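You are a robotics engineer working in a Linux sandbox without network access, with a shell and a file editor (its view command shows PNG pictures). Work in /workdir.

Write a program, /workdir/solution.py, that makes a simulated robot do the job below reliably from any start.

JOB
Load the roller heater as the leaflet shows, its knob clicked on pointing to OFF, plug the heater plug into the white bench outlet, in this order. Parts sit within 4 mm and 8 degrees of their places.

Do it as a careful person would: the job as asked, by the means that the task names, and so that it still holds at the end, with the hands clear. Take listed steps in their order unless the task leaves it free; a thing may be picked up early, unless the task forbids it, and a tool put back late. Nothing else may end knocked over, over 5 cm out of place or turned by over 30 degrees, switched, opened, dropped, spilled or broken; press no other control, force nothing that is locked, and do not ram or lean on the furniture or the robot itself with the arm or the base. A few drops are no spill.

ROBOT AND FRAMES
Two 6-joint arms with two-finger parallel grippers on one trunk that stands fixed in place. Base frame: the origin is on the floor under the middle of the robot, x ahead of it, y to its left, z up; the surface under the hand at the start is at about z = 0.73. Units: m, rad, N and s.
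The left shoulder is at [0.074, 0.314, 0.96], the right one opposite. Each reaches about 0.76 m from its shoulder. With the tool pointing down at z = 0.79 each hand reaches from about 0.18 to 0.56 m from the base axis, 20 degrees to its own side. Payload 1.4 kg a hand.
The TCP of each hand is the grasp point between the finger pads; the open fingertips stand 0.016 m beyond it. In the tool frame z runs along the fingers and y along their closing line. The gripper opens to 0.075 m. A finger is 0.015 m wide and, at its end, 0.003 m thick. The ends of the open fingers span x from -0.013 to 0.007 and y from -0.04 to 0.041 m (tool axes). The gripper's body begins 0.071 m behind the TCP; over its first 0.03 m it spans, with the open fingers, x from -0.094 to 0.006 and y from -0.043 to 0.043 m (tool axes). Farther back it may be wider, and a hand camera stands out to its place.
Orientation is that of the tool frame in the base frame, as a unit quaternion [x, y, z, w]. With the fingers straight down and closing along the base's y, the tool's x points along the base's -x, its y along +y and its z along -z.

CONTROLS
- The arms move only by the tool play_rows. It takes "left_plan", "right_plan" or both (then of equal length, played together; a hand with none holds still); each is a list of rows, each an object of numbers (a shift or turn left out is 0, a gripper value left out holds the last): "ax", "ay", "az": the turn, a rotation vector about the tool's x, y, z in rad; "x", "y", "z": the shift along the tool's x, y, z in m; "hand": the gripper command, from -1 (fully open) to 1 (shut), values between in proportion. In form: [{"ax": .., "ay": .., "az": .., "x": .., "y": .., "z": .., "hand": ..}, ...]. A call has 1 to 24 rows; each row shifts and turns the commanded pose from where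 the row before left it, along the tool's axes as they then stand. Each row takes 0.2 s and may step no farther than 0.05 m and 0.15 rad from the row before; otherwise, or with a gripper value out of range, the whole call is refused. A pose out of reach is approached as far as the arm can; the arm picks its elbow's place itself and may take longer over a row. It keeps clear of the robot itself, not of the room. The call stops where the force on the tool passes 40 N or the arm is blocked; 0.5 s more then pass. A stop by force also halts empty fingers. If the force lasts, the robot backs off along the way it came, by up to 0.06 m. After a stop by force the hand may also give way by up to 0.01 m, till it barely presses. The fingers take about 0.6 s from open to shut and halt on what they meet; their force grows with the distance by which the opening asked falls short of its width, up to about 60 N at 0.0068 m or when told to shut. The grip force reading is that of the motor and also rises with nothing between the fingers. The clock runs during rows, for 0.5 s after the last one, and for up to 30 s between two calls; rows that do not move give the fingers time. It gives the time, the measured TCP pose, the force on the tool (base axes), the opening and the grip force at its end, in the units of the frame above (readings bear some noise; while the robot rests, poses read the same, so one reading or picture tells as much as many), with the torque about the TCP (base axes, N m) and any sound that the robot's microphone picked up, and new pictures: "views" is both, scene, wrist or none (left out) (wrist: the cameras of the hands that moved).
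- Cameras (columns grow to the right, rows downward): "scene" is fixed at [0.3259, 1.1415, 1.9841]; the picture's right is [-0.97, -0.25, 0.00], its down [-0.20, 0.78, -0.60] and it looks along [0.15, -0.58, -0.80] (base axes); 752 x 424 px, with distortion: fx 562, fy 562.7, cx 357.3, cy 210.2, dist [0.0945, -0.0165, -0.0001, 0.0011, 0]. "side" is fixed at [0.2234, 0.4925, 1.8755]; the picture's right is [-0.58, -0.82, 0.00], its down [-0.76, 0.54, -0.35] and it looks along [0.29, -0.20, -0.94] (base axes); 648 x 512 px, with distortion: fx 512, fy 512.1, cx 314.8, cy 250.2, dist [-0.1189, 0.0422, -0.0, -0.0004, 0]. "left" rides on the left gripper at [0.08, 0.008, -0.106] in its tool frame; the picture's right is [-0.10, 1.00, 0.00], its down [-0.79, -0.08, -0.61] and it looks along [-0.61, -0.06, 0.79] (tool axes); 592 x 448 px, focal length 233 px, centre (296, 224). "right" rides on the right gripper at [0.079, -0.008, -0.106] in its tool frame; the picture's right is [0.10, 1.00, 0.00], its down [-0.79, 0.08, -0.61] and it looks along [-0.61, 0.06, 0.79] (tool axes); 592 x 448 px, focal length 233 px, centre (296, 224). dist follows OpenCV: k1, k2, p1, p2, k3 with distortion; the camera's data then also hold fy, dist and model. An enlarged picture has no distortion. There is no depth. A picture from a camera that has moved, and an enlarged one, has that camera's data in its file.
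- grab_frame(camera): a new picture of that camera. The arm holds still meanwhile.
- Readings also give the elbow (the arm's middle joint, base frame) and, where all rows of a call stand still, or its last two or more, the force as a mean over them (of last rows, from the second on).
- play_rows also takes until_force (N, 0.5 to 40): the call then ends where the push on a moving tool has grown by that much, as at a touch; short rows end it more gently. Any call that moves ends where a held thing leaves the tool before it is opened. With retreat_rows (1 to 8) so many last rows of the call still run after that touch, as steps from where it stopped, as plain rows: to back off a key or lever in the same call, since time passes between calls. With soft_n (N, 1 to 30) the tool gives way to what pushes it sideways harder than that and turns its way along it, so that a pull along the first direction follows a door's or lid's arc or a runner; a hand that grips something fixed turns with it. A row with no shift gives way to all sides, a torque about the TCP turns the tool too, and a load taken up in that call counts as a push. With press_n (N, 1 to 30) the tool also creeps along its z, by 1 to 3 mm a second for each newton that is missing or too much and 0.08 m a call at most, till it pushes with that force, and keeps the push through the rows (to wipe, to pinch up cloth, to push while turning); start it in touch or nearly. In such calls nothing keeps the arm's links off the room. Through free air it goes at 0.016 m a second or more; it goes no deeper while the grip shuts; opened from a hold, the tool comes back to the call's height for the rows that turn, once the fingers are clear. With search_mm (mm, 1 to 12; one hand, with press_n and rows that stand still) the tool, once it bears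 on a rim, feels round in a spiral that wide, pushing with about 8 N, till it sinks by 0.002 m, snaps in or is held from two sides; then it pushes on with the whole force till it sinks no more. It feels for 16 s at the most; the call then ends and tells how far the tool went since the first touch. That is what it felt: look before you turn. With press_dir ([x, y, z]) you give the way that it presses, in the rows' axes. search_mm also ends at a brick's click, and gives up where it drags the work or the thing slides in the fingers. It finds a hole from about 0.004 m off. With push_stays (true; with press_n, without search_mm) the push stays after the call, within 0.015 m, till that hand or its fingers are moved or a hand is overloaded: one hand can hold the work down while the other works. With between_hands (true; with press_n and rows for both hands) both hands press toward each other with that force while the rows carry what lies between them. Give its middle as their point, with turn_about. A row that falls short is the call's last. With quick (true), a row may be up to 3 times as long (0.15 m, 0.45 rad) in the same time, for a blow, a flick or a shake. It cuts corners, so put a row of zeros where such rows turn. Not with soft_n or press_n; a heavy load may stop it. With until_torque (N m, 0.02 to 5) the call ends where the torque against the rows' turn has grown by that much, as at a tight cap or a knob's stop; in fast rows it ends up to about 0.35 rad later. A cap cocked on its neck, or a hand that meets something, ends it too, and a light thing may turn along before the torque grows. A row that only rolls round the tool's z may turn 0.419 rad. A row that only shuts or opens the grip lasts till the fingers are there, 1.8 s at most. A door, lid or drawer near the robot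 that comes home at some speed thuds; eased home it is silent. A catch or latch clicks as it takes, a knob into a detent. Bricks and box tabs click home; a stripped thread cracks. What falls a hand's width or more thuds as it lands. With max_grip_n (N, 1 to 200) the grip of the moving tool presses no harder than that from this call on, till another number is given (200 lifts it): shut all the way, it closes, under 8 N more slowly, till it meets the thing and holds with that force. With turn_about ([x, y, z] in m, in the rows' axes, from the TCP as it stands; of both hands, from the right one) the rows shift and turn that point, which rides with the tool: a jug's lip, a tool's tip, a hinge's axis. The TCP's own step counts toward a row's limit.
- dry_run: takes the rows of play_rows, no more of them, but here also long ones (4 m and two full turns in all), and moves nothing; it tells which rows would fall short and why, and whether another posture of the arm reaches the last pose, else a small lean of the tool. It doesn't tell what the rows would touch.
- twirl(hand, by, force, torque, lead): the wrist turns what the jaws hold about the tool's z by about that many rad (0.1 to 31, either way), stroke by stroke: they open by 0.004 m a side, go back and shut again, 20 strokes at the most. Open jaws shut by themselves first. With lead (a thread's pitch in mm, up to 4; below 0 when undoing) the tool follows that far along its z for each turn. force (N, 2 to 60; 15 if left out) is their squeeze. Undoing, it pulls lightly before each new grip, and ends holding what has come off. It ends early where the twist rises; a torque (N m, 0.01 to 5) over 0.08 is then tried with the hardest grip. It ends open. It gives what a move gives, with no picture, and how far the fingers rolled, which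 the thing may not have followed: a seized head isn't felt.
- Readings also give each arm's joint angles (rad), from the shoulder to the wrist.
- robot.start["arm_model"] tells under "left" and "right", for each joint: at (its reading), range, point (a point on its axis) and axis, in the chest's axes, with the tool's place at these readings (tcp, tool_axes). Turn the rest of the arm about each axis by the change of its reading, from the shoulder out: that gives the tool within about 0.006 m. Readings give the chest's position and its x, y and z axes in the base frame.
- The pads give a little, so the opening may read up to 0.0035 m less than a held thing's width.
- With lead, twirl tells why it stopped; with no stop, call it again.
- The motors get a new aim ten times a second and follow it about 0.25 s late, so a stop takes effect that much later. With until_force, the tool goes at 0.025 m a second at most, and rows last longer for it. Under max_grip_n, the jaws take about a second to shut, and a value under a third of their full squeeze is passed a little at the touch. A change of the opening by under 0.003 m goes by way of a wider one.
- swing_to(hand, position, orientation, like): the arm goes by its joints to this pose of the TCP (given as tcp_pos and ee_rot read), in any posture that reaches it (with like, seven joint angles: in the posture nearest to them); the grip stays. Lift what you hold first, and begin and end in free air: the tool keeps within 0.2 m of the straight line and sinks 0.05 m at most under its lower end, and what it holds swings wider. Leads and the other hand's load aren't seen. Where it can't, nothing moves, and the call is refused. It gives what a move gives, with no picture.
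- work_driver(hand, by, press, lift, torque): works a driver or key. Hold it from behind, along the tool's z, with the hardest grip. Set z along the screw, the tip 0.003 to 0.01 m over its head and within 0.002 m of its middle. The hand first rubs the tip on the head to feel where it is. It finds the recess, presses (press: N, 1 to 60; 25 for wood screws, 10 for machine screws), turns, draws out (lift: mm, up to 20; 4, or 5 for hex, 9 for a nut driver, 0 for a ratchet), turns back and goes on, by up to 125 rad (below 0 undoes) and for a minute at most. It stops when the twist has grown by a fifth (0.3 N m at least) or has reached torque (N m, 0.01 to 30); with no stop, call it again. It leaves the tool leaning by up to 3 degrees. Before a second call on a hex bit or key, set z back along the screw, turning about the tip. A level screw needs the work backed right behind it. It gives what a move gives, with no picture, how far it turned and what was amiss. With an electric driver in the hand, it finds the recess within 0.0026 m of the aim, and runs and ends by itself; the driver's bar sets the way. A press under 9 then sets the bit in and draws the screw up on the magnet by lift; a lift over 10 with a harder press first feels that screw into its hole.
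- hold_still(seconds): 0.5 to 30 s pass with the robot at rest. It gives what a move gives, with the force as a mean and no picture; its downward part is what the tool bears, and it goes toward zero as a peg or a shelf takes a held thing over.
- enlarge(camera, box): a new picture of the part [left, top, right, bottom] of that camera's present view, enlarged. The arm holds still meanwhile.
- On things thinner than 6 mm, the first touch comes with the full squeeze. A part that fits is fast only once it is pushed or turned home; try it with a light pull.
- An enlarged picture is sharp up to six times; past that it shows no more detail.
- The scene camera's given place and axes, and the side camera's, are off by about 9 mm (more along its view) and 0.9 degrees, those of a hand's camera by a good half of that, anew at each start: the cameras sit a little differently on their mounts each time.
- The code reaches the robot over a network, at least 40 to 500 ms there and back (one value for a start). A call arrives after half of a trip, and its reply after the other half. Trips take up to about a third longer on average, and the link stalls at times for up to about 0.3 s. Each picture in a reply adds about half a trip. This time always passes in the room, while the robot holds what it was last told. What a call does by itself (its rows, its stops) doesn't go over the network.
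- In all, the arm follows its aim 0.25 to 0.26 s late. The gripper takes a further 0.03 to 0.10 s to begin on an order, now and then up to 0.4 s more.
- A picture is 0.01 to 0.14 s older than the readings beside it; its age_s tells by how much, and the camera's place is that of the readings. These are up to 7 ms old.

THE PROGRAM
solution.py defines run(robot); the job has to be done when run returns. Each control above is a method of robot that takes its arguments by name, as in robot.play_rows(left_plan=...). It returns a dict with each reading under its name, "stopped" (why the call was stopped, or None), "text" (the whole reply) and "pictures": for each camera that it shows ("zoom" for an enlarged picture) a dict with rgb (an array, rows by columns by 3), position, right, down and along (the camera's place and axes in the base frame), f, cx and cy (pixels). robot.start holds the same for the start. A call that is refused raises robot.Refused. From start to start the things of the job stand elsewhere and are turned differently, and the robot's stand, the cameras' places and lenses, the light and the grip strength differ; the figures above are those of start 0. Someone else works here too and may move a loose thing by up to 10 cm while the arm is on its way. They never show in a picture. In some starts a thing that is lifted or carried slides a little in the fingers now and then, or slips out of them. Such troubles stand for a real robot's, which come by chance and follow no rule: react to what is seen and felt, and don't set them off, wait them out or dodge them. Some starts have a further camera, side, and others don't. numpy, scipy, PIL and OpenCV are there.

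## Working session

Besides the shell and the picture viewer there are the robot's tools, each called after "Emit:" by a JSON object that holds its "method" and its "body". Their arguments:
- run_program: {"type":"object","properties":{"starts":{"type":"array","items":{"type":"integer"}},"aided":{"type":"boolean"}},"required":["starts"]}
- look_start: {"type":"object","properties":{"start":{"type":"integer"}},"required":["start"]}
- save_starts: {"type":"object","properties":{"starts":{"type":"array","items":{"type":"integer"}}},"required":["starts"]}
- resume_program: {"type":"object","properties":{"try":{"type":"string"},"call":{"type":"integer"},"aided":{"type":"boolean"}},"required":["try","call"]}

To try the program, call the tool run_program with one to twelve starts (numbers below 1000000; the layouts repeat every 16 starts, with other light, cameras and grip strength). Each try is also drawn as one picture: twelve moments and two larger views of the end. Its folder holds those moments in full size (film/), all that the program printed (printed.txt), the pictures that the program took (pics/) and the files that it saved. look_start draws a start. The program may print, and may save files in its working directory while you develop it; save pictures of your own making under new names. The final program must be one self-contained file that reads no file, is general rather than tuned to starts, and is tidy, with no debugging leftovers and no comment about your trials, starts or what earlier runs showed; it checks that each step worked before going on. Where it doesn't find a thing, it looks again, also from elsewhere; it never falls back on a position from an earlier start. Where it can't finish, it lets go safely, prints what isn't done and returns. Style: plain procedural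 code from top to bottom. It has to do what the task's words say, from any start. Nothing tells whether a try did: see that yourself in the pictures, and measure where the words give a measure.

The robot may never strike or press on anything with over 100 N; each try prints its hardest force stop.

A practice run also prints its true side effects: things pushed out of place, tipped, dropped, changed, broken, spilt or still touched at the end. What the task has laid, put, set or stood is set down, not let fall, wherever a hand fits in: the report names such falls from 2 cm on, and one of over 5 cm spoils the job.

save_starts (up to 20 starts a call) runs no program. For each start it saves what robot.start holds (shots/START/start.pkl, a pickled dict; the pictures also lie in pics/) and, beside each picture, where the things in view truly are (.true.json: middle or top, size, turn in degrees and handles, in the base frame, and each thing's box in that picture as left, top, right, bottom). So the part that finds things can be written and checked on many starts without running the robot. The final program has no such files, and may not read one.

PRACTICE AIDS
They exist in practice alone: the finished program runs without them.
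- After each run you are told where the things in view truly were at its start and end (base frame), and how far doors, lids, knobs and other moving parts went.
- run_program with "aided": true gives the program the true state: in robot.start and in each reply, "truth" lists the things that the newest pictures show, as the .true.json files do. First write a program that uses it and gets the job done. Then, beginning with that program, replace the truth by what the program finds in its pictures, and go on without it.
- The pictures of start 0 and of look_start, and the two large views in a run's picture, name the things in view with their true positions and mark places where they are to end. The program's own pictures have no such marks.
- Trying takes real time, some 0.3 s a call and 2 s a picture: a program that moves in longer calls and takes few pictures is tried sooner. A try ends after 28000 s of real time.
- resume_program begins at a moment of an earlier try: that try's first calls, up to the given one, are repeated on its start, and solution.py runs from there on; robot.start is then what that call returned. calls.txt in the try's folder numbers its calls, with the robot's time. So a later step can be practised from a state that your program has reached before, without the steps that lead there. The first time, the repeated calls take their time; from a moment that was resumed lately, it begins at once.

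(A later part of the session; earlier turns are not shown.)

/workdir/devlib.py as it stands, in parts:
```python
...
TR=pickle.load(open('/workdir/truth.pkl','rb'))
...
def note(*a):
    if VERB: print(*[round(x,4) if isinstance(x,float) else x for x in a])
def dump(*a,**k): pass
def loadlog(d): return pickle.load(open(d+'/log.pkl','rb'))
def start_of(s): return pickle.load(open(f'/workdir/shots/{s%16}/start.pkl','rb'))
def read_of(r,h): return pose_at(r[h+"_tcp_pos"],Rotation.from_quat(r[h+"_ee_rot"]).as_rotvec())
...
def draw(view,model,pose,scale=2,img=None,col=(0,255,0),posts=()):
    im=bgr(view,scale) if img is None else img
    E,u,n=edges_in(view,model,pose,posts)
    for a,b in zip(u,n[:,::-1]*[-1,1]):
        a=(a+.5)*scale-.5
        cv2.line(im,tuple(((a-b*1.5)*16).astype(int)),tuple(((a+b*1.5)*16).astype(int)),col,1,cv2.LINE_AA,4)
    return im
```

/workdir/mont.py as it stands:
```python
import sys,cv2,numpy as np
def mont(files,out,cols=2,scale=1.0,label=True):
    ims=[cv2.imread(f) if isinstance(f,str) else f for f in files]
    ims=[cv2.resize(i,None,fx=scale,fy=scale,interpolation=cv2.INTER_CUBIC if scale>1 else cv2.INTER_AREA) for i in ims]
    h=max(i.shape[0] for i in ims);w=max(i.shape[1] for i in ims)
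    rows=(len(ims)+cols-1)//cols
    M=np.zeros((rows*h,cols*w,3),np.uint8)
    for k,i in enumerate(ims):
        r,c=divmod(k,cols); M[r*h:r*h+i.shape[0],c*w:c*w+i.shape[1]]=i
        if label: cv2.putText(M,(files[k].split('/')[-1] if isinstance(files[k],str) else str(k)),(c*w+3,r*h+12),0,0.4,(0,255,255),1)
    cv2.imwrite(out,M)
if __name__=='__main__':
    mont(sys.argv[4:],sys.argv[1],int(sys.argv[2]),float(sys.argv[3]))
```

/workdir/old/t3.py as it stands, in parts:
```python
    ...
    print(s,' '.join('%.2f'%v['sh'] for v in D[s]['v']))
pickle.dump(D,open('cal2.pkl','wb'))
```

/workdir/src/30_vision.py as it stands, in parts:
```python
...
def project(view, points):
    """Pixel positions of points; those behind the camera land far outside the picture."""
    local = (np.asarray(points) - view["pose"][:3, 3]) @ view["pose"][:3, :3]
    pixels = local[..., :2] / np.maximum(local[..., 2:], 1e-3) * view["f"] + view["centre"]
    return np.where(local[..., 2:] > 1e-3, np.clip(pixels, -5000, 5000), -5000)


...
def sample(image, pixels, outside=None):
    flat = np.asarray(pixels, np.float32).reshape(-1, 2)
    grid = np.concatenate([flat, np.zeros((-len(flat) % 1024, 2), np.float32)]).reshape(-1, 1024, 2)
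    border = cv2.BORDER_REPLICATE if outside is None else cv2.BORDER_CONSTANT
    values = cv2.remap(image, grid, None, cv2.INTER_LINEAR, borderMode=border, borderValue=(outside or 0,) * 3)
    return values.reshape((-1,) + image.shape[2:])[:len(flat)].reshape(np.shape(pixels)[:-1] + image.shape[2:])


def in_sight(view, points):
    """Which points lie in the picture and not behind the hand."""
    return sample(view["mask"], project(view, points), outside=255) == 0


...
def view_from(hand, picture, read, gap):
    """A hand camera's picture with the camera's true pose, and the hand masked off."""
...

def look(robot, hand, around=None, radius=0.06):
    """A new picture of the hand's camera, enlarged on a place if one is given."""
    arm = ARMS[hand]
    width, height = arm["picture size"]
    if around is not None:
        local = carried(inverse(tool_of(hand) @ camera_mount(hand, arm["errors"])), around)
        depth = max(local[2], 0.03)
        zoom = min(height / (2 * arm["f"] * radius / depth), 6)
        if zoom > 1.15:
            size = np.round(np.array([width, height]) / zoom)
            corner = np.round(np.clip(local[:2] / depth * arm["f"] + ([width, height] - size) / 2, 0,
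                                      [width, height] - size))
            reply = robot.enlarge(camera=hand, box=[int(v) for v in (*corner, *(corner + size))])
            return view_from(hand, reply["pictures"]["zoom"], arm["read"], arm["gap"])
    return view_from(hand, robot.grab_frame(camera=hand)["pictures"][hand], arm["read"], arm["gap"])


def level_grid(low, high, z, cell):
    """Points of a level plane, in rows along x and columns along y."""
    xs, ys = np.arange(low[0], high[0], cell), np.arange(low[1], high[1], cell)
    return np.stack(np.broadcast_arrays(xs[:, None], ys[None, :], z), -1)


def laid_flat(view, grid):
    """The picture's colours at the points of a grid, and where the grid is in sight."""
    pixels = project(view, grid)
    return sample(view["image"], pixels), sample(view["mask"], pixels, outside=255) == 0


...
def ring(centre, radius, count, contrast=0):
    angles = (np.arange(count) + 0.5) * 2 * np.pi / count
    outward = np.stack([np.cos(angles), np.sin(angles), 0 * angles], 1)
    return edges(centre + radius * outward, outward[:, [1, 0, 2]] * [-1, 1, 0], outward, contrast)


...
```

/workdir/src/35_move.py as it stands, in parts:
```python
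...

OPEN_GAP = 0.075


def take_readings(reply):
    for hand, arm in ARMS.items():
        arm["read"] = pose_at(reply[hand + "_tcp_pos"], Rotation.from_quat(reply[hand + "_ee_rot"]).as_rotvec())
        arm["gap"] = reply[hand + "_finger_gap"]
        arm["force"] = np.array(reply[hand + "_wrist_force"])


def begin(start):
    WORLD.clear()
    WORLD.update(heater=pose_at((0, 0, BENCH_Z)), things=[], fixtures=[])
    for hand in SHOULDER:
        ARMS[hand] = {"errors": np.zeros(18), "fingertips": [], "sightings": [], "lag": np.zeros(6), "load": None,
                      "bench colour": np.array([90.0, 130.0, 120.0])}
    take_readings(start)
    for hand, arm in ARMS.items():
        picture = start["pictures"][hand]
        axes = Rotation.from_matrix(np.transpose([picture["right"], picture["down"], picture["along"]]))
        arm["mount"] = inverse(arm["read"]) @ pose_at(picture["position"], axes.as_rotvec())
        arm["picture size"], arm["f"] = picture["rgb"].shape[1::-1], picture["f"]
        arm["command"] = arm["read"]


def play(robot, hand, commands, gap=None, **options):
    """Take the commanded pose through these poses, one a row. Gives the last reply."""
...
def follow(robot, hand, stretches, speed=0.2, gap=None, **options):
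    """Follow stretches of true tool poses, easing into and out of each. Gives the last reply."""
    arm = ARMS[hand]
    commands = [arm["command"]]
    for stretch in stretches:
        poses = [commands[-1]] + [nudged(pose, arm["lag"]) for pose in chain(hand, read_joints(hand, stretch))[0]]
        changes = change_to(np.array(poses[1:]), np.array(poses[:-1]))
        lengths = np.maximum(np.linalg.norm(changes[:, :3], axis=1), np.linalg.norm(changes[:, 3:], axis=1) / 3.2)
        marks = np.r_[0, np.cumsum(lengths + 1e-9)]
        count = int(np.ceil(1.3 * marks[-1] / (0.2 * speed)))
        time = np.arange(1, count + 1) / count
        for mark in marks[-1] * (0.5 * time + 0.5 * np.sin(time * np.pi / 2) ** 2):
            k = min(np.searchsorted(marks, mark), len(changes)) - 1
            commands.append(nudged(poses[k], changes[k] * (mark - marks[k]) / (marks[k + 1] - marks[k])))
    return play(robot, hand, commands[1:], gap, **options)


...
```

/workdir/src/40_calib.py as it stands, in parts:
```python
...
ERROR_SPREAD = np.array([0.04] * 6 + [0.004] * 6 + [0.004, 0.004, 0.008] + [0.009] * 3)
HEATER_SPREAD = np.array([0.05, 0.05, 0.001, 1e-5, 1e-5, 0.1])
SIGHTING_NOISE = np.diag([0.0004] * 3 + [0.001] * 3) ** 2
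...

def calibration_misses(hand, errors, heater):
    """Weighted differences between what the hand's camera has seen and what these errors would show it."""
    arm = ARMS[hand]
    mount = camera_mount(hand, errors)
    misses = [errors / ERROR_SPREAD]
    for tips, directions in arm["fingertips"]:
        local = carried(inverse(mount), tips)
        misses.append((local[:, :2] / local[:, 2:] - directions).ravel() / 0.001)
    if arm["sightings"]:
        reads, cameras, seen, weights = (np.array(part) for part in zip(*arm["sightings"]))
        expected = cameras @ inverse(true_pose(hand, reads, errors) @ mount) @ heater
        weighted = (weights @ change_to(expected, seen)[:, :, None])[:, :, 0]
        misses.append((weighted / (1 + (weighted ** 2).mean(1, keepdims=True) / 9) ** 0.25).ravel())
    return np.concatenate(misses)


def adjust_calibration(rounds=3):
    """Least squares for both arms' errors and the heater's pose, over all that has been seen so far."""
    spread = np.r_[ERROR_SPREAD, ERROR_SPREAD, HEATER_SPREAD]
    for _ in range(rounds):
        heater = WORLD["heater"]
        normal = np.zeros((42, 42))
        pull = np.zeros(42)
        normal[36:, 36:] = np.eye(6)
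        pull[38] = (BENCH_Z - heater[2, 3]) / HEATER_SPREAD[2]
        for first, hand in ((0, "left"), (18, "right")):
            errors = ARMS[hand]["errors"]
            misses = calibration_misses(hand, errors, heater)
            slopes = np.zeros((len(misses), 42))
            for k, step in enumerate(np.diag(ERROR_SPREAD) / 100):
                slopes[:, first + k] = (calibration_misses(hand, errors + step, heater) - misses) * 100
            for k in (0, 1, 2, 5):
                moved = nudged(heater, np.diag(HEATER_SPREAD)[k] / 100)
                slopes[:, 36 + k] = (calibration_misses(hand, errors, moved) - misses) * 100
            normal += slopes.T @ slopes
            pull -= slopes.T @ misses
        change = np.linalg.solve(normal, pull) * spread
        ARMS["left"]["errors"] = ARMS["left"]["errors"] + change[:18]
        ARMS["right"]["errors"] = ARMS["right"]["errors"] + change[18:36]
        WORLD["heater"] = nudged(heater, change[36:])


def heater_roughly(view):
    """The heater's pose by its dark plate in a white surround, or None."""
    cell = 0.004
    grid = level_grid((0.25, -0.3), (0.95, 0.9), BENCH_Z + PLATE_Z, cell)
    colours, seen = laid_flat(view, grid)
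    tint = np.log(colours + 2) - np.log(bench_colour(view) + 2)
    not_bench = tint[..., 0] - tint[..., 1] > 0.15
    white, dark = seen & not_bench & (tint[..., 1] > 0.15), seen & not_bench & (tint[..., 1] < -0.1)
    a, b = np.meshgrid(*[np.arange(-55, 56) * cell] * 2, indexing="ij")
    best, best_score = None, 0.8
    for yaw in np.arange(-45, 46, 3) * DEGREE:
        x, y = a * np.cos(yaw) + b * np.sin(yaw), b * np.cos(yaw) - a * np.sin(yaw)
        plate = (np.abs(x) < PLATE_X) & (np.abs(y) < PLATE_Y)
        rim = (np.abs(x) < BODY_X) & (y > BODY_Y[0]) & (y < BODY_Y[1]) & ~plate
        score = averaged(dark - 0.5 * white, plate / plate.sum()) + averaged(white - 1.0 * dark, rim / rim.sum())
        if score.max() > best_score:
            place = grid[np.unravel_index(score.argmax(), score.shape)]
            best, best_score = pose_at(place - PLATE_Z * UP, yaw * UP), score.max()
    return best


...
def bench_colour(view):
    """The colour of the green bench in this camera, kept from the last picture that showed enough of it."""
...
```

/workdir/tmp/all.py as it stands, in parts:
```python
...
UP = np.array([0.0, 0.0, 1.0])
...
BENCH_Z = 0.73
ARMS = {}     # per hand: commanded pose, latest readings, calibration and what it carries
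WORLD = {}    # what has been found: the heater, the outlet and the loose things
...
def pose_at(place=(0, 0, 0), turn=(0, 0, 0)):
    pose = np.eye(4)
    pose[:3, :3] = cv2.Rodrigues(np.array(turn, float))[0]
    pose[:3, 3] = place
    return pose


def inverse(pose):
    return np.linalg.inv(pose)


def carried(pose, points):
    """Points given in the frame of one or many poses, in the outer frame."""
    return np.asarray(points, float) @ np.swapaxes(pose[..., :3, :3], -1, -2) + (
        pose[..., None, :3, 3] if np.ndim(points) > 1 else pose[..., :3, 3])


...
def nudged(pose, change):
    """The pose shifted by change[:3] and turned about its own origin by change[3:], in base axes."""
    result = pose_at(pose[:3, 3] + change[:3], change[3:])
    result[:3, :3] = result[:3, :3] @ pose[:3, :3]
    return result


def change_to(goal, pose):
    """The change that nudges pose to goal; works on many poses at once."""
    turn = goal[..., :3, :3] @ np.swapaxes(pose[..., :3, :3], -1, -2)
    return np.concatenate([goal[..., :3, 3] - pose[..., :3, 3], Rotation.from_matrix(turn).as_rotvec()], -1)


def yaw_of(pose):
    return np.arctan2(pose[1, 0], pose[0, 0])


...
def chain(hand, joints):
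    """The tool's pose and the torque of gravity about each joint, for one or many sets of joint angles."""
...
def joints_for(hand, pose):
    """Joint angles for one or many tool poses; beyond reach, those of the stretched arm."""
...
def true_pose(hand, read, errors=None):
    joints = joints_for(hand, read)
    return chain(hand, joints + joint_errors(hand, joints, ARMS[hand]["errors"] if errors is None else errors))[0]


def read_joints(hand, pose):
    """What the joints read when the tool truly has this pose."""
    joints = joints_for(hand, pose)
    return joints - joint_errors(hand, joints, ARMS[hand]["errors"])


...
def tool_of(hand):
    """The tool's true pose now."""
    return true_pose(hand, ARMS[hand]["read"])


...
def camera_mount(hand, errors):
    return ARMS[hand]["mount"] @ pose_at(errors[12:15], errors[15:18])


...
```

```bash
cd /workdir; ls runs; cat runs/008_start100/log.txt | cut -c1-220
```

```text
002_start0
003_start1
004_start0
004_start1
004_start2
004_start3
004_start4
004_start5
004_start6
004_start7
005_start0
006_start1
006_start14
006_start3
006_start7
007_start18
007_start31
007_start36
007_start41
008_start100
008_start101
008_start102
008_start104
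008_start106
008_start110
008_start111
008_start113
   9.8 #4 c1 fingers True
  19.0 #7 c2 fingers True
  23.0 #9 c3 sight left True 0.9358 [ 0.56 -1.41  0.03 20.76 -1.7  32.44]
  23.0 #9 c3 heater True [0.59 0.32 0.73]
  27.0 #11 c3 sight left True 0.9446 [  2.5   -5.03   0.38   0.4  -11.36  -6.09]
  30.6 #13 c4 sight left True 0.9469 [-0.74  1.77  0.61  4.86  0.91  1.86]
  35.0 #15 c4 sight left False 0.8939 [ 2.53 -3.9   1.76 -4.08 -4.07  1.18]
  37.9 #17 c4 sight left False 0.9399 [ 0.39  0.44  0.67 -1.57 -3.1   2.61]
  40.9 #19 c5 sight left False 0.9134 [-1.61 -0.02 -1.53  4.61  1.85  4.74]
  45.1 #21 c5 sight left False 0.941 [ 1.8  -4.39  0.33 -3.11 -8.61 -1.27]
  49.1 #23 c5 sight left False 0.9288 [-1.64 -0.91 -0.34 -1.48  1.04 -0.65]
  52.2 #25 c5 sight left False 0.8159 [ 2.21 -1.12  1.24  2.51 -2.17  1.27]
  85.3 #38 c6 resync right None True [5.6 0.5 0. ]
  85.3 #39 c7 sight right True 0.1682 [ 35.48  -6.7   54.68 114.79 -22.47 -93.45]
  89.2 #40 c7 resync right None True [ 7.7  3.  -1.2]
  89.2 #41 c9 sight right True 0.106 [ 56.48   5.97  65.63 139.67  15.21 -99.92]
  94.6 #42 c9   text: right hand out of reach, approached as far as the arm can: row 8 (row 8: the arm is stretched; short by 0.024 m and 0.07 rad)
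  94.6 #42 c9 resync right None True [ 0.1 -1.3 -0.6]
 103.6 #46 c9 [441.6  680.88 729.08] 32.636
 103.6 #46 c9 left [762.71   2.6  136.71 -11.07 -37.28  62.43   0.    -0.04  24.77   7.51  -6.47   0.     0.23   0.88   1.89  14.81  -1.27   1.39]
 103.6 #46 c9 right [ 0.    0.    0.    0.    0.    0.    0.    0.    0.    0.    0.    0.   -0.05 -2.04 -2.11  1.78  0.46 -5.02]
 103.6 #46 c10 end
```

```bash
cd /workdir; for s in 101 102 104 106 110 111 113; do tail -4 runs/008_start$s/log.txt | head -2 | cut -c1-150; done; cat > t1.py <<'E'
exec(open('devlib.py').read())
d=pickle.load(open(glob.glob('runs/008_start100/d*survey.pkl')[0],'rb'));ARMS.update(d['ARMS']);WORLD.update(d['WORLD'])
S=ARMS['left']['sightings'];ARMS['left']['errors']=np.zeros(18);WORLD['heater']=pose_at((.59,.32,.73),(0,0,-.18))
for k in range(1,10):
    ARMS['left']['sightings']=S[:k]
    for i in range(2):
        adjust_calibration(1);m=calibration_misses('left',ARMS['left']['errors'],WORLD['heater']);print(k,ARMS['left']['errors'][:6],WORLD['heater'][:3,3],(m**2).sum())
E
python3 t1.py
```

```text
  88.1 #47 c11 [389.33 667.6  730.49] 39.3234
  88.1 #47 c11 left [867.37   1.85 177.02  36.42  17.46  37.3    0.     0.1   32.19   6.83  -7.57   0.     0.49   3.49 -12.72   8.15   0.33  -1.77]
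  59.4 #32 c9 [513.74 587.23 729.49] 27.8222
  59.4 #32 c9 left [676.04  -1.2   87.72   7.36 -33.33  -2.22   0.    -0.01  16.86   8.35  -0.82   0.    -1.01   4.16   8.36  -2.88   1.52   8.56]
  89.6 #45 c9 [426.2  689.25 730.  ] 34.4045
  89.6 #45 c9 left [789.79  34.67 161.35  45.7  -18.15  12.76   0.    -0.28  21.43  12.49 -10.54   0.    -0.91  -3.15  -7.06   7.97 -12.6    8.13]
  91.0 #44 c8 [405.89 724.74 729.76] 31.3644
  91.0 #44 c8 left [722.89  19.58 179.04   0.99   0.38   1.7    0.    -0.7   29.34   6.21  -2.95   0.    -0.94   0.48  -5.35   2.01   1.39  -7.05]
 112.7 #54 c10 [471.57 652.55 729.77] 35.5893
 112.7 #54 c10 left [794.02  -1.63  81.01 -16.18  29.57  13.28   0.     0.02  14.99   6.41  -0.06   0.     3.29   0.98  -7.2    7.77  -4.08  -1.32]
 100.3 #46 c9 [452.29 678.83 729.34] 31.6197
 100.3 #46 c9 left [727.18   5.97 111.88 -24.09   8.91  60.03   0.     0.11  18.19   9.77  -4.74   0.    -4.2    2.65   4.59   1.46   9.81   5.42]
  93.9 #46 c9 [408.25 718.18 729.25] 30.7679
  93.9 #46 c9 left [717.39  11.71 165.01  -3.33  -6.2  -66.29   0.    -0.75  29.33   8.53  -5.29   0.    -0.54   5.27   1.24  -7.32  -1.91  -5.77]
1 [-0.011  0.    -0.001  0.002 -0.038  0.004] [0.597 0.317 0.73 ] 224.85377240196357
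1 [ 0.006 -0.002  0.001  0.004 -0.004 -0.009] [0.59  0.324 0.73 ] 197.6820176791046
2 [ 0.025  0.006  0.016  0.012 -0.062  0.104] [0.6  0.32 0.73] 332.8591068739002
2 [ 0.003  0.007  0.003 -0.001 -0.019  0.032] [0.595 0.318 0.73 ] 281.5158141744962
3 [ 0.035  0.     0.013 -0.005 -0.05   0.078] [0.6   0.329 0.73 ] 304.4558637368254
3 [ 0.052  0.     0.006 -0.007 -0.03   0.057] [0.596 0.343 0.73 ] 149.78563671893082
4 [ 0.117 -0.012 -0.001 -0.018 -0.043  0.069] [0.592 0.374 0.73 ] 75.07223415434936
4 [ 0.161 -0.009  0.011 -0.015 -0.041  0.067] [0.588 0.397 0.73 ] 77.11846142136139
5 [ 0.201 -0.007  0.028 -0.013 -0.039  0.067] [0.584 0.419 0.73 ] 97.49773762413398
5 [ 0.242 -0.007  0.037 -0.013 -0.039  0.067] [0.579 0.441 0.73 ] 107.31370608356417
6 [ 0.285 -0.007  0.045 -0.012 -0.04   0.065] [0.573 0.462 0.73 ] 138.73117814365395
6 [ 0.327 -0.008  0.052 -0.011 -0.041  0.065] [0.565 0.484 0.73 ] 155.50515681029984
7 [ 0.382 -0.007  0.061 -0.011 -0.037  0.063] [0.555 0.512 0.73 ] 260.612019146625
7 [ 0.44  -0.005  0.072 -0.01  -0.036  0.062] [0.542 0.541 0.73 ] 310.68550143461135
8 [ 0.5   -0.007  0.084 -0.01  -0.036  0.063] [0.527 0.569 0.73 ] 370.85146067893066
8 [ 0.552 -0.009  0.095 -0.01  -0.037  0.063] [0.512 0.593 0.73 ] 394.1064789869268
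9 [ 0.599 -0.005  0.105 -0.012 -0.037  0.063] [0.498 0.614 0.729] 451.0997707111193
9 [ 0.644 -0.004  0.107 -0.013 -0.037  0.062] [0.484 0.633 0.729] 476.8524478372584
```

```bash
cd /workdir; cat > t1.py <<'E'
exec(open('devlib.py').read())
d=pickle.load(open(glob.glob('runs/008_start100/d*survey.pkl')[0],'rb'));ARMS.update(d['ARMS']);WORLD.update(d['WORLD'])
S=ARMS['left']['sightings'];ARMS['left']['errors']=np.zeros(18);WORLD['heater']=pose_at((.59,.32,.73),(0,0,-.18))
ARMS['left']['sightings']=S[:1];print(S[0][3])
for i in range(5):
    adjust_calibration(1);m=calibration_misses('left',ARMS['left']['errors'],WORLD['heater']);print(m)
E
python3 t1.py
```

```text
[[2159.981  -47.22   615.659   21.101  147.636   26.85 ]
 [   0.    2360.147   34.266 -103.757   -1.137  -25.657]
 [   0.       0.    1831.715  -74.766   -3.254   -0.144]
 [   0.       0.       0.     396.007   18.557 -218.913]
 [   0.       0.       0.       0.     292.959  -18.074]
 [   0.       0.       0.       0.       0.     435.756]]
[-0.281  0.011 -0.017  0.04  -0.957  0.112  0.     0.009  0.016  0.001  0.     0.     0.091 -0.28   0.287  0.082 -0.18   0.116 -0.086  0.056  0.037  0.139  4.352  9.406  1.711 -2.081 -0.985 10.389]
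[ 0.161 -0.061  0.027  0.111 -0.096 -0.233  0.    -0.056 -0.012  0.004  0.     0.     0.026 -0.264  0.282  0.117  0.008  0.137  0.01  -0.044 -0.01   0.032 -4.455 -8.544 -1.299  1.988  0.846 -9.909]
[-0.161  0.    -0.014  0.054 -0.83   0.024  0.    -0.001  0.014  0.002  0.     0.     0.079 -0.274  0.282  0.087 -0.149  0.118  0.009 -0.052 -0.007  0.041  3.86   8.21   1.466 -1.922 -0.884  9.018]
[ 0.14  -0.052  0.02   0.095 -0.212 -0.216  0.    -0.047 -0.009  0.003  0.     0.     0.033 -0.266  0.282  0.111 -0.014  0.134  0.01  -0.046 -0.008  0.034 -3.762 -7.206 -1.125  1.764  0.759 -8.311]
[-0.101 -0.011 -0.007  0.066 -0.709 -0.019  0.    -0.01   0.01   0.002  0.     0.     0.071 -0.272  0.282  0.092 -0.124  0.121  0.009 -0.051 -0.007  0.039  3.088  6.548  1.132 -1.58  -0.702  7.098]
```

```bash
cd /workdir; python3 - <<'E'
s=open('src/40_calib.py').read()
a=s.index('def calibration_misses');b=s.index('def heater_roughly')
s=s[:a]+'''def calibration_misses(hand, errors, heater):
    """Weighted differences between what the hand's camera has seen and what these errors would show it."""
    arm = ARMS[hand]
    mount = camera_mount(hand, errors)
    misses = [errors / ERROR_SPREAD]
    for tips, directions in arm["fingertips"]:
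        local = carried(inverse(mount), tips)
        misses.append((local[:, :2] / local[:, 2:] - directions).ravel() / 0.001)
    if arm["sightings"]:
        reads, cameras, seen, weights = (np.array(part) for part in zip(*arm["sightings"]))
        expected = cameras @ inverse(true_pose(hand, reads, errors) @ mount) @ heater
        misses.append((weights @ change_to(expected, seen)[:, :, None]).ravel())
    return np.concatenate(misses)


def adjust_calibration(rounds=3):
    """Least squares for both arms' errors and the heater's pose, over all that has been seen so far."""
    step = 1e-4
    for done in range(rounds):
        heater = WORLD["heater"]
        normal, pull = np.diag(np.arange(42) >= 36).astype(float), np.zeros(42)
        pull[38] = (BENCH_Z - heater[2, 3]) / HEATER_SPREAD[2]
        for first, hand in ((0, "left"), (18, "right")):
            errors, sighted = ARMS[hand]["errors"], 6 * len(ARMS[hand]["sightings"])
            misses = calibration_misses(hand, errors, heater)
            slopes = np.zeros((len(misses), 42))
            for k, change in enumerate(np.diag(ERROR_SPREAD) * step):
                slopes[:, first + k] = (calibration_misses(hand, errors + change, heater) - misses) / step
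            for k, change in enumerate(np.diag(HEATER_SPREAD) * step):
                slopes[:, 36 + k] = (calibration_misses(hand, errors, nudged(heater, change)) - misses) / step
            trust = np.ones(len(misses))
            if sighted and done:
                trust[-sighted:] = np.repeat(1 / (1 + (misses[-sighted:].reshape(-1, 6) ** 2).mean(1) / 4), 6)
            normal += slopes.T @ (slopes * trust[:, None])
            pull -= slopes.T @ (misses * trust)
        change = np.linalg.solve(normal, pull) * np.r_[ERROR_SPREAD, ERROR_SPREAD, HEATER_SPREAD]
        ARMS["left"]["errors"] = ARMS["left"]["errors"] + change[:18]
        ARMS["right"]["errors"] = ARMS["right"]["errors"] + change[18:36]
        WORLD["heater"] = nudged(heater, change[36:])


'''+s[b:]
open('src/40_calib.py','w').write(s)
E
cat > t1.py <<'E'
exec(open('devlib.py').read())
for s in (100,101,102,104,106,110,111,113):
    d=pickle.load(open(glob.glob(f'runs/008_start{s}/d*survey.pkl')[0],'rb'));ARMS.update(d['ARMS']);WORLD.update(d['WORLD'])
    S=ARMS['left']['sightings'];ARMS['left']['errors']=np.zeros(18);WORLD['heater']=S[0][2]
    t=time.time()
    for k in range(1,len(S)+1):
        ARMS['left']['sightings']=S[:k];adjust_calibration(3)
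    m=calibration_misses('left',ARMS['left']['errors'],WORLD['heater']);print(s,k,ARMS['left']['errors']*1e3,WORLD['heater'][:3,3],np.sqrt((m[22:].reshape(-1,6)**2).mean(1)).round(1),round(time.time()-t,1))
E
python3 t1.py
```

```text
100 9 [ -0.192 -23.354 -14.749 -18.851 -23.878  77.121   0.      1.014   0.977   6.157  -2.409   0.     -0.044   0.64    1.969  13.236   0.567   2.049] [0.597 0.318 0.73 ] [0.8 1.5 1.7 4.7 1.6 2.9 4.3 2.6 2.5] 1.3
101 9 [  0.08    9.943 -28.947   2.295  -1.435  28.009   0.     -2.565  -1.756  -4.904  -3.817   0.      1.008   2.424 -12.11    2.05   -2.267  -3.124] [0.566 0.278 0.734] [2.1 1.8 1.9 7.  1.8 6.3 5.1 4.2 3.7] 1.3
102 9 [ -0.133 -12.163 -14.801   0.005 -13.22   24.17    0.      0.91   -1.534  11.76   -1.434   0.     -1.326   3.701   8.415  -6.149   3.782   9.047] [0.596 0.249 0.73 ] [1.8 1.7 1.9 7.6 2.4 2.3 5.5 1.7 4.7] 1.3
104 9 [ -0.152  20.186 -29.226   8.292  -3.729  25.563   0.     -1.568  -5.284   0.731  -6.157   0.     -0.444  -4.708  -6.537  -2.137 -14.971   7.643] [0.602 0.32  0.733] [ 1.7  2.   2.4  7.1 22.2  4.3  5.4  3.7  4.5] 1.3
106 9 [ -0.079 -13.33   19.16   -3.8    -0.397   3.28    0.      0.687   4.859   5.058   3.438   0.     -0.973   0.696  -5.457   3.458   1.865  -7.608] [0.595 0.389 0.73 ] [1.9 1.  2.1 1.2 1.3 1.2 2.4 0.7 1.2] 1.2
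110 9 [  0.062 -15.281  -5.913 -15.321   9.218  -3.627   0.      0.065   2.284  -1.804   5.396   0.      3.028   1.546  -7.019  11.536  -1.875  -2.701] [0.594 0.246 0.73 ] [1.7 1.1 2.9 4.3 1.  3.9 2.3 1.9 3.2] 1.4
111 9 [ -0.071 -27.551  -7.518 -10.576 -14.473  36.647   0.      1.908  -0.192   6.426   6.564   0.     -4.903   3.618   4.663   7.981  14.885   4.978] [0.592 0.313 0.727] [3.  1.1 1.7 4.7 1.5 5.3 2.5 3.3 3.7] 1.3
113 9 [ -0.177 -16.032 -19.849 -11.221   5.835 -50.986   0.      0.157   0.777   2.872   0.333   0.     -0.978   5.665   1.392  -4.432   0.732  -4.481] [0.592 0.391 0.73 ] [1.4 1.5 2.3 2.9 1.5 1.5 3.8 4.2 1.9] 1.5
```

```bash
cd /workdir; cat > t2.py <<'E'
exec(open('devlib.py').read())
from scipy.optimize import least_squares
sets=[]
D=pickle.load(open('cal2.pkl','rb'))
def T4(p,R): T=np.eye(4);T[:3,:3]=R;T[:3,3]=p;return T
for s in D:
    begin(start_of(s));L=[l for l in loadlog(f'runs/006_start{s}') if 'cam' in l][6:]
    if s==1: print(D[s]['v'][0].keys(),len(L),len(D[s]['v']))
    S=[];prev=None
    for v,l in zip(D[s]['v'],L):
        if v['h']!='left' or v['sh']<.7: continue
        S.append((read_of(l['state'],'left'),T4(v['cp'],v['cR']),T4(*v['pose']),np.linalg.cholesky(inverse(inverse(v['A'])+SIGHTING_NOISE)).T))
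    sets.append((s,S,ARMS['left']['mount'],[]))
for s in (100,101,102,104,106,110,111,113):
    d=pickle.load(open(glob.glob(f'runs/008_start{s}/d*survey.pkl')[0],'rb'));a=d['ARMS']['left'];sets.append((s,a['sightings'],a['mount'],a['fingertips']))
pickle.dump(sets,open('tmp/sets.pkl','wb'))
def fit(S,mount,tips,feats,show=False):
    reads,cams,seen,W=(np.array(p) for p in zip(*S));q=joints_for('left',reads);tau=chain('left',q)[1]
    dq=np.sign(np.diff(q,axis=0,prepend=q[:1]))
    F={'off':(np.ones_like(q),.04),'tau':(tau,.01),'sgn':(np.tanh(tau/.03),.01),'dir':(dq,.005),'sin':(np.sin(q-q.mean(0)),.015),'cos':(np.cos(q-q.mean(0))-1,.015),'s2':(np.sin(2*q),.01),'c2':(np.cos(2*q),.01)}
    sg=np.r_[np.repeat([F[f][1] for f in feats],6),ERROR_SPREAD[12:],.05,.05,.001,.1];n=6*len(feats)
    H0=S[0][2].copy();H0=pose_at((*H0[:2,3],.73),yaw_of(H0)*UP)
    def err(x):
        M=mount@pose_at(x[n:n+3],x[n+3:n+6]);H=nudged(H0,np.r_[x[n+6:n+9],0,0,x[n+9]])
        T=chain('left',q+sum(F[f][0]*x[6*i:6*i+6] for i,f in enumerate(feats)))[0]
        return change_to(cams@inverse(T@M)@H,seen),M
    def res(y):
        e,M=err(y*sg);r=[y,(W@e[:,:,None]).ravel()]
        for t,dr in tips:
            l=carried(inverse(M),t);r.append((l[:,:2]/l[:,2:]-dr).ravel()/.001)
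        return np.concatenate(r)
    r=least_squares(res,np.zeros(len(sg)),loss='soft_l1',f_scale=3,max_nfev=15)
    ev=2*r.cost+np.linalg.slogdet(r.jac.T@r.jac)[1]
    return ev,r.x*sg,err(r.x*sg)[0]
if __name__=='__main__':
  for feats in (['off'],['off','tau'],['off','sgn'],['off','tau','sgn'],['off','tau','dir'],['off','tau','sin','cos'],['off','tau','sgn','sin','cos'],['off','tau','sgn','dir']):
    print(feats,[int(fit(*s[1:],feats)[0]) for s in sets])
E
python3 t2.py
```

```text
dict_keys(['h', 'pose', 'sh', 'n', 'A', 'cp', 'cR', 'tool', 'q']) 38 38
['off'] [350, 392, 328, 362, 233, 226, 230, 724, 226, 204, 216, 233]
['off', 'tau'] [357, 381, 325, 367, 223, 226, 229, 693, 228, 207, 214, 235]
['off', 'sgn'] [356, 395, 313, 368, 230, 223, 234, 729, 231, 208, 221, 238]
['off', 'tau', 'sgn'] [361, 387, 315, 371, 228, 229, 230, 697, 232, 208, 216, 239]
['off', 'tau', 'dir'] [370, 355, 325, 363, 214, 220, 232, 688, 193, 184, 220, 200]
['off', 'tau', 'sin', 'cos'] [377, 390, 339, 385, 235, 229, 242, 615, 233, 208, 225, 240]
['off', 'tau', 'sgn', 'sin', 'cos'] [382, 396, 339, 390, 239, 233, 242, 616, 235, 208, 224, 244]
['off', 'tau', 'sgn', 'dir'] [376, 360, 314, 368, 218, 222, 229, 691, 197, 176, 214, 204]
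```

```bash
cd /workdir; cat > t1.py <<'E'
exec(open('t2.py').read().split("if __name__")[0])
for s in sets:
    ev,x,e=fit(*s[1:],['off','tau','dir']);ev0,x0,e0=fit(*s[1:],['off','tau']);print(s[0],'tau',(x[6:12]*1e3).round(1),'dir',(x[12:18]*1e3).round(1),'rms',(np.sqrt((e**2).mean(0))*1e3).round(1),(np.sqrt((e0**2).mean(0))*1e3).round(1))
E
python3 t1.py; grep sight runs/008_start104/log.txt | head -12
```

```text
dict_keys(['h', 'pose', 'sh', 'n', 'A', 'cp', 'cR', 'tool', 'q']) 38 38
1 tau [ 0.   0.1 -0.4  4.3  0.4 -0. ] dir [-1.  -0.  -0.5 -1.  -1.3 -0.8] rms [0.6 1.3 0.8 3.6 3.5 3.2] [0.6 1.4 0.7 3.6 3.3 3.1]
3 tau [ 0.   0.8 -1.2  6.6 -0.7 -0. ] dir [-1.8 -0.2  0.5  0.2 -1.4 -1.5] rms [0.4 0.7 0.4 3.5 2.2 2. ] [0.5 1.  0.6 3.5 2.2 2.1]
14 tau [ 0.   0.8 -2.1  6.1  6.4  0. ] dir [ 0.  -1.   0.1 -0.1 -0.8 -1. ] rms [0.5 0.9 0.5 2.1 2.  2.5] [0.5 1.  0.5 2.3 2.2 2.7]
7 tau [ 0.   0.5  1.4  3.2  3.2 -0. ] dir [-1.   0.8  1.2 -0.6 -0.5  0.5] rms [0.6 0.9 0.6 2.7 2.3 2.4] [0.6 0.9 0.6 3.  2.2 2.3]
100 tau [0.  1.6 0.7 9.3 4.4 0. ] dir [-1.6 -2.2 -1.8 -0.8  0.8  0.6] rms [0.3 0.9 0.4 2.2 1.5 1.5] [0.6 1.2 0.5 1.9 1.8 1.7]
101 tau [-0.   0.8  1.7  6.2  2.5 -0. ] dir [-2.1 -0.2  0.9  0.3 -0.2 -0.3] rms [0.4 0.8 0.5 2.2 1.3 2.5] [0.5 1.2 0.6 2.2 1.3 2.7]
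102 tau [-0.   1.3  1.   8.1 14.2 -0. ] dir [-1.3 -1.6 -0.9 -1.4  0.4  0.5] rms [0.5 1.  0.3 2.2 1.7 2.8] [0.4 1.3 0.4 2.1 1.7 2.3]
104 tau [-0.   1.3 -5.7 13.8  5.2 -0. ] dir [-2.  -0.1 -0.7  0.3  0.3  0.2] rms [ 5.7  0.8  4.1  2.  15.3  2.3] [ 5.8  1.1  4.1  1.9 14.7  1.9]
106 tau [-0.   1.7 -2.6  8.8 10.5  0. ] dir [-2.3 -2.7  0.7 -0.2  0.1  0.1] rms [0.4 0.6 0.5 1.2 1.7 2.1] [0.6 1.  0.7 1.5 1.8 2.2]
110 tau [ 0.   1.   2.1  7.1 13.9 -0. ] dir [-2.3 -1.4 -0.9 -0.7 -0.5 -0.4] rms [0.3 0.7 0.3 1.5 1.  0.7] [0.4 1.1 0.4 1.4 1.5 2.1]
111 tau [-0.   1.1  1.   8.2  5.3  0. ] dir [-1.3 -0.2  0.2 -1.   0.1  0.2] rms [0.4 0.9 0.4 2.1 1.2 1.5] [0.5 1.1 0.5 2.  1.3 1.8]
113 tau [-0.   0.6  0.8 10.5  4.5 -0. ] dir [-2.7 -0.7 -0.2  0.1 -1.5 -0.2] rms [0.3 0.7 0.4 1.9 1.6 1.5] [0.6 1.2 0.5 2.1 1.7 2.2]
  22.4 #9 c3 sight left True 0.9237 [ -0.16   1.52   6.75  19.57 -39.39  -8.06]
  25.6 #11 c3 sight left True 0.9096 [ 2.01 -3.09  1.17 -5.6   4.64  0.34]
  28.4 #13 c4 sight left True 0.9474 [-1.13  0.41  0.33  3.41  3.85 -1.01]
  32.1 #15 c4 sight left False 0.8393 [ 1.58 -3.41  2.67 -0.77 -0.49  3.53]
  34.4 #17 c4 sight left False 0.1321 [-0.87 -1.59  1.41  4.54 -3.49 -9.34]
  34.4 #17 c5 sight left True 0.9222 [ 17.9    0.92  14.19   1.71 -52.9   -1.85]
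  37.1 #19 c5 sight left False 0.3056 [-0.74 -1.58 -1.71 -5.75 11.56 -1.68]
  37.1 #19 c5 sight left True 0.8587 [-8.09 -3.08 -1.7  -5.87 13.99 -2.69]
  41.2 #21 c5 sight left False 0.8926 [-3.9  -2.93 -3.45 -9.57 18.42 -4.75]
  44.4 #23 c6 sight left False 0.9135 [-4.4  -0.8   0.92 -3.06  3.67  1.06]
  46.6 #25 c6 sight left False 0.2371 [ 2.78 -0.51  0.89 -1.84 -0.03  0.03]
  46.6 #25 c6 sight left True 0.7139 [6.45 3.74 7.81 7.14 0.7  3.89]
```

```bash
cd /workdir; cat > t1.py <<'E'
exec(open('devlib.py').read())
d=pickle.load(open(glob.glob('runs/008_start104/d*survey.pkl')[0],'rb'));ARMS.update(d['ARMS']);WORLD.update(d['WORLD'])
S=ARMS['left']['sightings']
for s in S: print(joints_for('left',s[0]),s[0][:3,3])
V=d['views'];ims=[]
for k in (2,3,4):
    v=V[k];v['image']=v['image'].astype(np.float32);ims.append(draw(v,heater_edges,S[k+1][2],1))
mont(ims,'tmp/a.png',3,.8)
E
python3 t1.py; cat runs/008_start104/pics/017_left.json | tr -d ' \n'; sed -n 14,19p runs/008_start104/calls.txt
```

```text
[-0.017  0.465  1.884  1.203 -0.    -0.015] [0.458 0.292 0.974]
[-0.069  0.895  2.489  1.355  0.116 -0.465] [0.547 0.266 0.947]
[-0.085  0.842  2.227  1.175  0.256 -1.102] [0.559 0.262 0.906]
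[-0.348  0.34   1.305  0.409  0.4   -0.156] [0.482 0.209 0.9  ]
[-0.039  1.063  2.63   1.328  0.027 -0.033] [0.57  0.283 0.904]
[ 0.26   0.328  1.311  0.394 -0.35   0.085] [0.493 0.36  0.907]
[ 0.023  0.749  2.072  1.089 -0.232  1.07 ] [0.548 0.31  0.909]
[ 0.213  0.37   1.929  1.215 -0.192  0.204] [0.457 0.362 1.024]
[-0.047  0.037  0.732 -0.154  0.028 -0.025] [0.444 0.286 0.882]
{"position":[0.4922,0.1731,0.9803],"right":[-0.8071,0.5887,-0.0451],"down":[0.2955,0.4688,0.8323],"along":[0.5112,0.6585,-0.5524],"f":233.1,"cx":296.0,"cy":224.0,"age_s":0.031}14 32.1 s play_rows
15 32.3 s grab_frame
16 34.4 s play_rows
17 34.5 s grab_frame
18 37.1 s play_rows
19 37.2 s grab_frame
```

View /workdir/tmp/a.png

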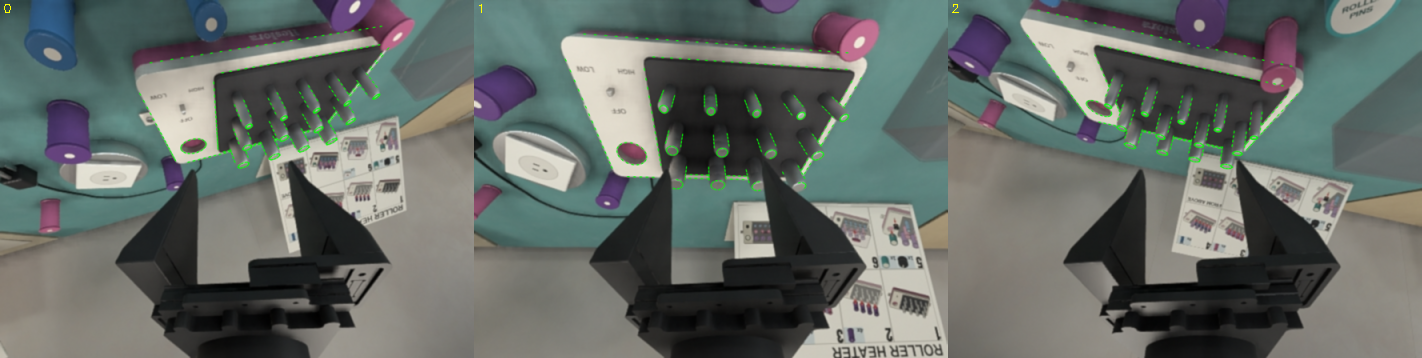

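```bash
cd /workdir; cat > t1.py <<'E'
exec(open('devlib.py').read())
for st in (104,100):
  d=pickle.load(open(glob.glob(f'runs/008_start{st}/d*survey.pkl')[0],'rb'));ARMS.update(d['ARMS']);WORLD.update(d['WORLD'])
  F=sorted(glob.glob(f'runs/008_start{st}/pics/*left.json'))[1:]
  for s,f in zip(ARMS['left']['sightings'],F):
    p=json.load(open(f));T=pose_at(p['position'],Rotation.from_matrix(np.transpose([p["right"], p["down"], p["along"]])).as_rotvec())@inverse(ARMS['left']['mount'])
    print(f[-13:],(change_to(T,s[0])*1e3).round(1),p['age_s'])
E
python3 t1.py
```

```text
012_left.json [ 0.2  0.1 -0.4 -0.5  0.  -0.3] 0.037
014_left.json [-0.5 -1.  -0.5  0.2 -0.  -2.5] 0.041
017_left.json [-0.7 -1.7 -0.1 -1.9 -0.4  0.6] 0.031
019_left.json [-0.4 -0.2 -0.5  1.3  1.2 -2.1] 0.024
022_left.json [-2.7 -0.1 -3.3  2.4 14.2 -0.6] 0.035
024_left.json [ 0.5  0.1 -0.2  1.2 -2.5 -1.8] 0.048
027_left.json [ 1.1 -0.6 -0.3  1.7 -0.7 -0.6] 0.027
029_left.json [-0.2  0.2 -0.6  1.2 -0.5 -1.8] 0.036
032_left.json [-0.8 -0.  -0.7 -0.1  0.3  1.3] 0.03
012_left.json [-0.1  0.6 -1.  -2.  -0.7  1.2] 0.037
014_left.json [-0.8 -0.6 -0.1  0.6 -0.1  1. ] 0.024
017_left.json [-1.3 -2.2 -0.3  1.3  1.   0.2] 0.045
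019_left.json [-1.1  0.  -0.8  0.7  1.7  0.2] 0.031
022_left.json [-0.6 -0.7 -0.4  0.4  0.8 -0.9] 0.027
024_left.json [-1.1  0.2 -1.  -1.5  0.1 -1.3] 0.029
027_left.json [ 1.3  0.1 -0.1 -1.2  4.3 -2.2] 0.049
029_left.json [-0.2 -0.4 -0.6  1.4  0.2  1.5] 0.025
032_left.json [-1.2 -0.  -0.8 -1.   1.1  1.8] 0.031
```

```bash
cd /workdir; python3 - <<'E'
def sub(f,a,b):
    s=open(f).read();assert s.count(a)==1,(f,a,s.count(a));open(f,'w').write(s.replace(a,b))
sub('src/35_move.py','''        arm["read"] = pose_at(reply[hand + "_tcp_pos"], Rotation.from_quat(reply[hand + "_ee_rot"]).as_rotvec())
''','''        arm["raw"] = pose_at(reply[hand + "_tcp_pos"], Rotation.from_quat(reply[hand + "_ee_rot"]).as_rotvec())
        joints = joints_for(hand, arm["raw"])
        arm["swing"] = np.clip(arm.get("swing", joints[0]), joints[0] - SWING_PLAY, joints[0] + SWING_PLAY)
        arm["read"] = chain(hand, np.r_[arm["swing"], joints[1:]])[0]
''')
sub('src/35_move.py','OPEN_GAP = 0.075\n','OPEN_GAP = 0.075\nSWING_PLAY = 0.0018    # backlash of the first joint, which no weight takes up\n')
sub('src/35_move.py','''        axes = Rotation.from_matrix(np.transpose([picture["right"], picture["down"], picture["along"]]))
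        arm["mount"] = inverse(arm["read"]) @ pose_at(picture["position"], axes.as_rotvec())
''','''        arm["mount"] = inverse(arm["raw"]) @ given_pose(picture)
''')
sub('src/35_move.py','''        poses = [commands[-1]] + [nudged(pose, arm["lag"]) for pose in chain(hand, read_joints(hand, stretch))[0]]
        changes = change_to(np.array(poses[1:]), np.array(poses[:-1]))
        lengths = np.maximum(np.linalg.norm(changes[:, :3], axis=1), np.linalg.norm(changes[:, 3:], axis=1) / 3.2)
''','''        aims = [nudged(pose, arm["lag"]) for pose in chain(hand, read_joints(hand, stretch))[0]]
        poses = np.array([commands[-1]] + aims)
        changes = change_to(poses[1:], poses[:-1])
        lengths = np.max([np.linalg.norm(changes[:, :3], axis=1), np.linalg.norm(changes[:, 3:], axis=1) / 3.2,
                          np.abs(np.diff(joints_for(hand, poses), axis=0)).max(1) / 5], 0)
''')
sub('src/35_move.py','''        count = int(np.ceil(1.3 * marks[-1] / (0.2 * speed)))
        time = np.arange(1, count + 1) / count
        for mark in marks[-1] * (0.5 * time + 0.5 * np.sin(time * np.pi / 2) ** 2):
''','''        count = int(np.ceil(1.45 * marks[-1] / (0.2 * speed)))
        time = np.arange(1, count + 1) / count
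        for mark in marks[-1] * (0.25 * time + 0.75 * np.sin(time * np.pi / 2) ** 2) * (1 - 1e-9):
''')
sub('src/35_move.py','return play(robot, hand, commands[1:], gap, **options)','return play(robot, hand, commands[1:] + commands[-1:], gap, **options)')
s=open('src/30_vision.py').read();a=s.index('def look(');b=s.index('def level_grid')
s=s[:a]+'''def given_pose(picture):
    axes = Rotation.from_matrix(np.transpose([picture["right"], picture["down"], picture["along"]]))
    return pose_at(picture["position"], axes.as_rotvec())


def look(robot, hand, around=None, radius=0.06):
    """A new picture of the hand's camera with the arm at rest, enlarged on a place if one is given."""
    arm = ARMS[hand]
    whole, box = np.array(arm["picture size"]), None
    if around is not None:
        local = carried(inverse(tool_of(hand) @ camera_mount(hand, arm["errors"])), around)
        depth = max(local[2], 0.03)
        zoom = min(whole[1] / (2 * arm["f"] * radius / depth), 6)
        size = np.round(whole / zoom)
        corner = np.round(np.clip(local[:2] / depth * arm["f"] + (whole - size) / 2, 0, whole - size))
        box = [int(v) for v in (*corner, *(corner + size))] if zoom > 1.15 else None
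    for _ in range(3):
        reply = robot.enlarge(camera=hand, box=box) if box else robot.grab_frame(camera=hand)
        picture = reply["pictures"]["zoom" if box else hand]
        crept = np.linalg.norm(picture["position"] - (arm["raw"] @ arm["mount"])[:3, 3])
        if crept < 0.0006:
            break
        note("crept", crept)  #DBG
        take_readings(robot.hold_still(seconds=0.5))
    return view_from(hand, picture, arm["read"], arm["gap"])


def recalibrated(view):
    """An earlier picture with the camera's pose by the present calibration."""
    tool = true_pose(view["hand"], view["read"])
    return dict(view, tool=tool, pose=tool @ camera_mount(view["hand"], ARMS[view["hand"]]["errors"]))


'''+s[b:];open('src/30_vision.py','w').write(s)
E
cat >> devlib.py <<'E'
def load(f):
    d=pickle.load(open(sorted(glob.glob(f))[-1],'rb'));ARMS.update(d['ARMS']);WORLD.update(d['WORLD'])
    def fix(x):
        if isinstance(x,dict):
            if 'image' in x: x['image']=x['image'].astype(np.float32)
            else: [fix(v) for k,v in x.items() if k not in('ARMS','WORLD')]
        elif isinstance(x,list): [fix(v) for v in x]
    fix(d);return d
def truth(s,name): return [t for t in TR[s%16] if name in t['name']]
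def sub(f,a,b):
    f='/workdir/src/'+f if '/' not in f else f
    s=open(f).read();assert s.count(a)==1,(f,a,s.count(a));open(f,'w').write(s.replace(a,b))
E
cat > sub.py <<'E'
import glob
def _f(f): return glob.glob('/workdir/src/'+f+'*')[0] if '/' not in f else f
def sub(f,a,b):
    f=_f(f);s=open(f).read();assert s.count(a)==1,(f,a,s.count(a));open(f,'w').write(s.replace(a,b))
def redef(f,name,new):
    """replace the top-level function name by new text"""
    import re
    f=_f(f);s=open(f).read();m=re.search(r'^def '+name+r'\(.*?(?=^\S|\Z)',s,re.S|re.M);assert m,name
    open(f,'w').write(s[:m.start()]+(new.strip('\n')+'\n\n\n' if new.strip() else '')+s[m.end():])
E
cat > t1.py <<'E'
exec(open('devlib.py').read())
P=[];ims=[]
for s in (100,101,102,104,106,110,111,113):
    d=load(f'runs/008_start{s}/d*survey.pkl');S=ARMS['left']['sightings'];ARMS['left']['errors']=np.zeros(18);WORLD['heater']=pose_at((*S[0][2][:2,3],.73),(0,0,-.18));adjust_calibration(8)
    V=[recalibrated(v) for v in d['views'] if v and v['hand']=='left']
    pickle.dump(dict(ARMS=ARMS,WORLD=WORLD,views=[dict(v,image=v['image'].astype(np.uint8)) for v in V]),open(f'tmp/s{s}.pkl','wb'))
    for v in V:
        b=np.log(bench_colour(v)+2)
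        for k,name in enumerate(('large','medium','small')):
            for t in truth(s,name):
                c=np.r_[t['centre'][:2],.792];R=ring(c,.008,12)[:,:3]
                if in_sight(v,R).all() and np.linalg.norm(c-v['pose'][:3,3])<.4:
                    m=np.log(np.median(sample(v['image'],project(v,R)),0)+2)-b;P.append((k,m[0]-m[1],m[2]-m[1],m[1]))
    if s in(100,106):
        for v in V[8:13]: ims.append((lambda c,m:(c*m[...,None]).astype(np.uint8)[::-1,::-1,::-1])(*laid_flat(v,level_grid((.25,-.2),(.85,.9),.792,.002))))
P=np.array(P)
for k in range(3): print(np.percentile(P[P[:,0]==k,1:],[1,5,25,50,75,95,99],axis=0).T)
mont(ims,'tmp/a.png',3,.9)
im=np.full((500,600,3),255,np.uint8)
for k,a,b,c in P: cv2.circle(im,(int(200+a*250),int(400-b*250)),2,[(128,0,128),(150,100,255),(255,0,0)][int(k)],-1)
cv2.circle(im,(200,400),5,(0,150,0),-1);cv2.imwrite('tmp/b.png',im)
E
python3 t1.py
```

```text
[[ 0.409  0.466  0.585  0.663  0.7    0.73   0.739]
 [ 0.304  0.331  0.463  0.568  0.607  0.644  0.658]
 [-0.892 -0.848 -0.677 -0.567 -0.495 -0.339 -0.139]]
[[ 0.305  0.45   0.688  0.813  0.879  0.951  0.959]
 [ 0.019  0.055  0.175  0.254  0.305  0.336  0.345]
 [-0.572 -0.466 -0.266 -0.167 -0.078  0.136  0.425]]
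[[-0.205 -0.173 -0.06  -0.01   0.009  0.162  0.329]
 [ 0.003  0.014  0.063  0.182  0.308  0.352  0.375]
 [-0.636 -0.352 -0.14  -0.057  0.007  0.088  0.254]]
```

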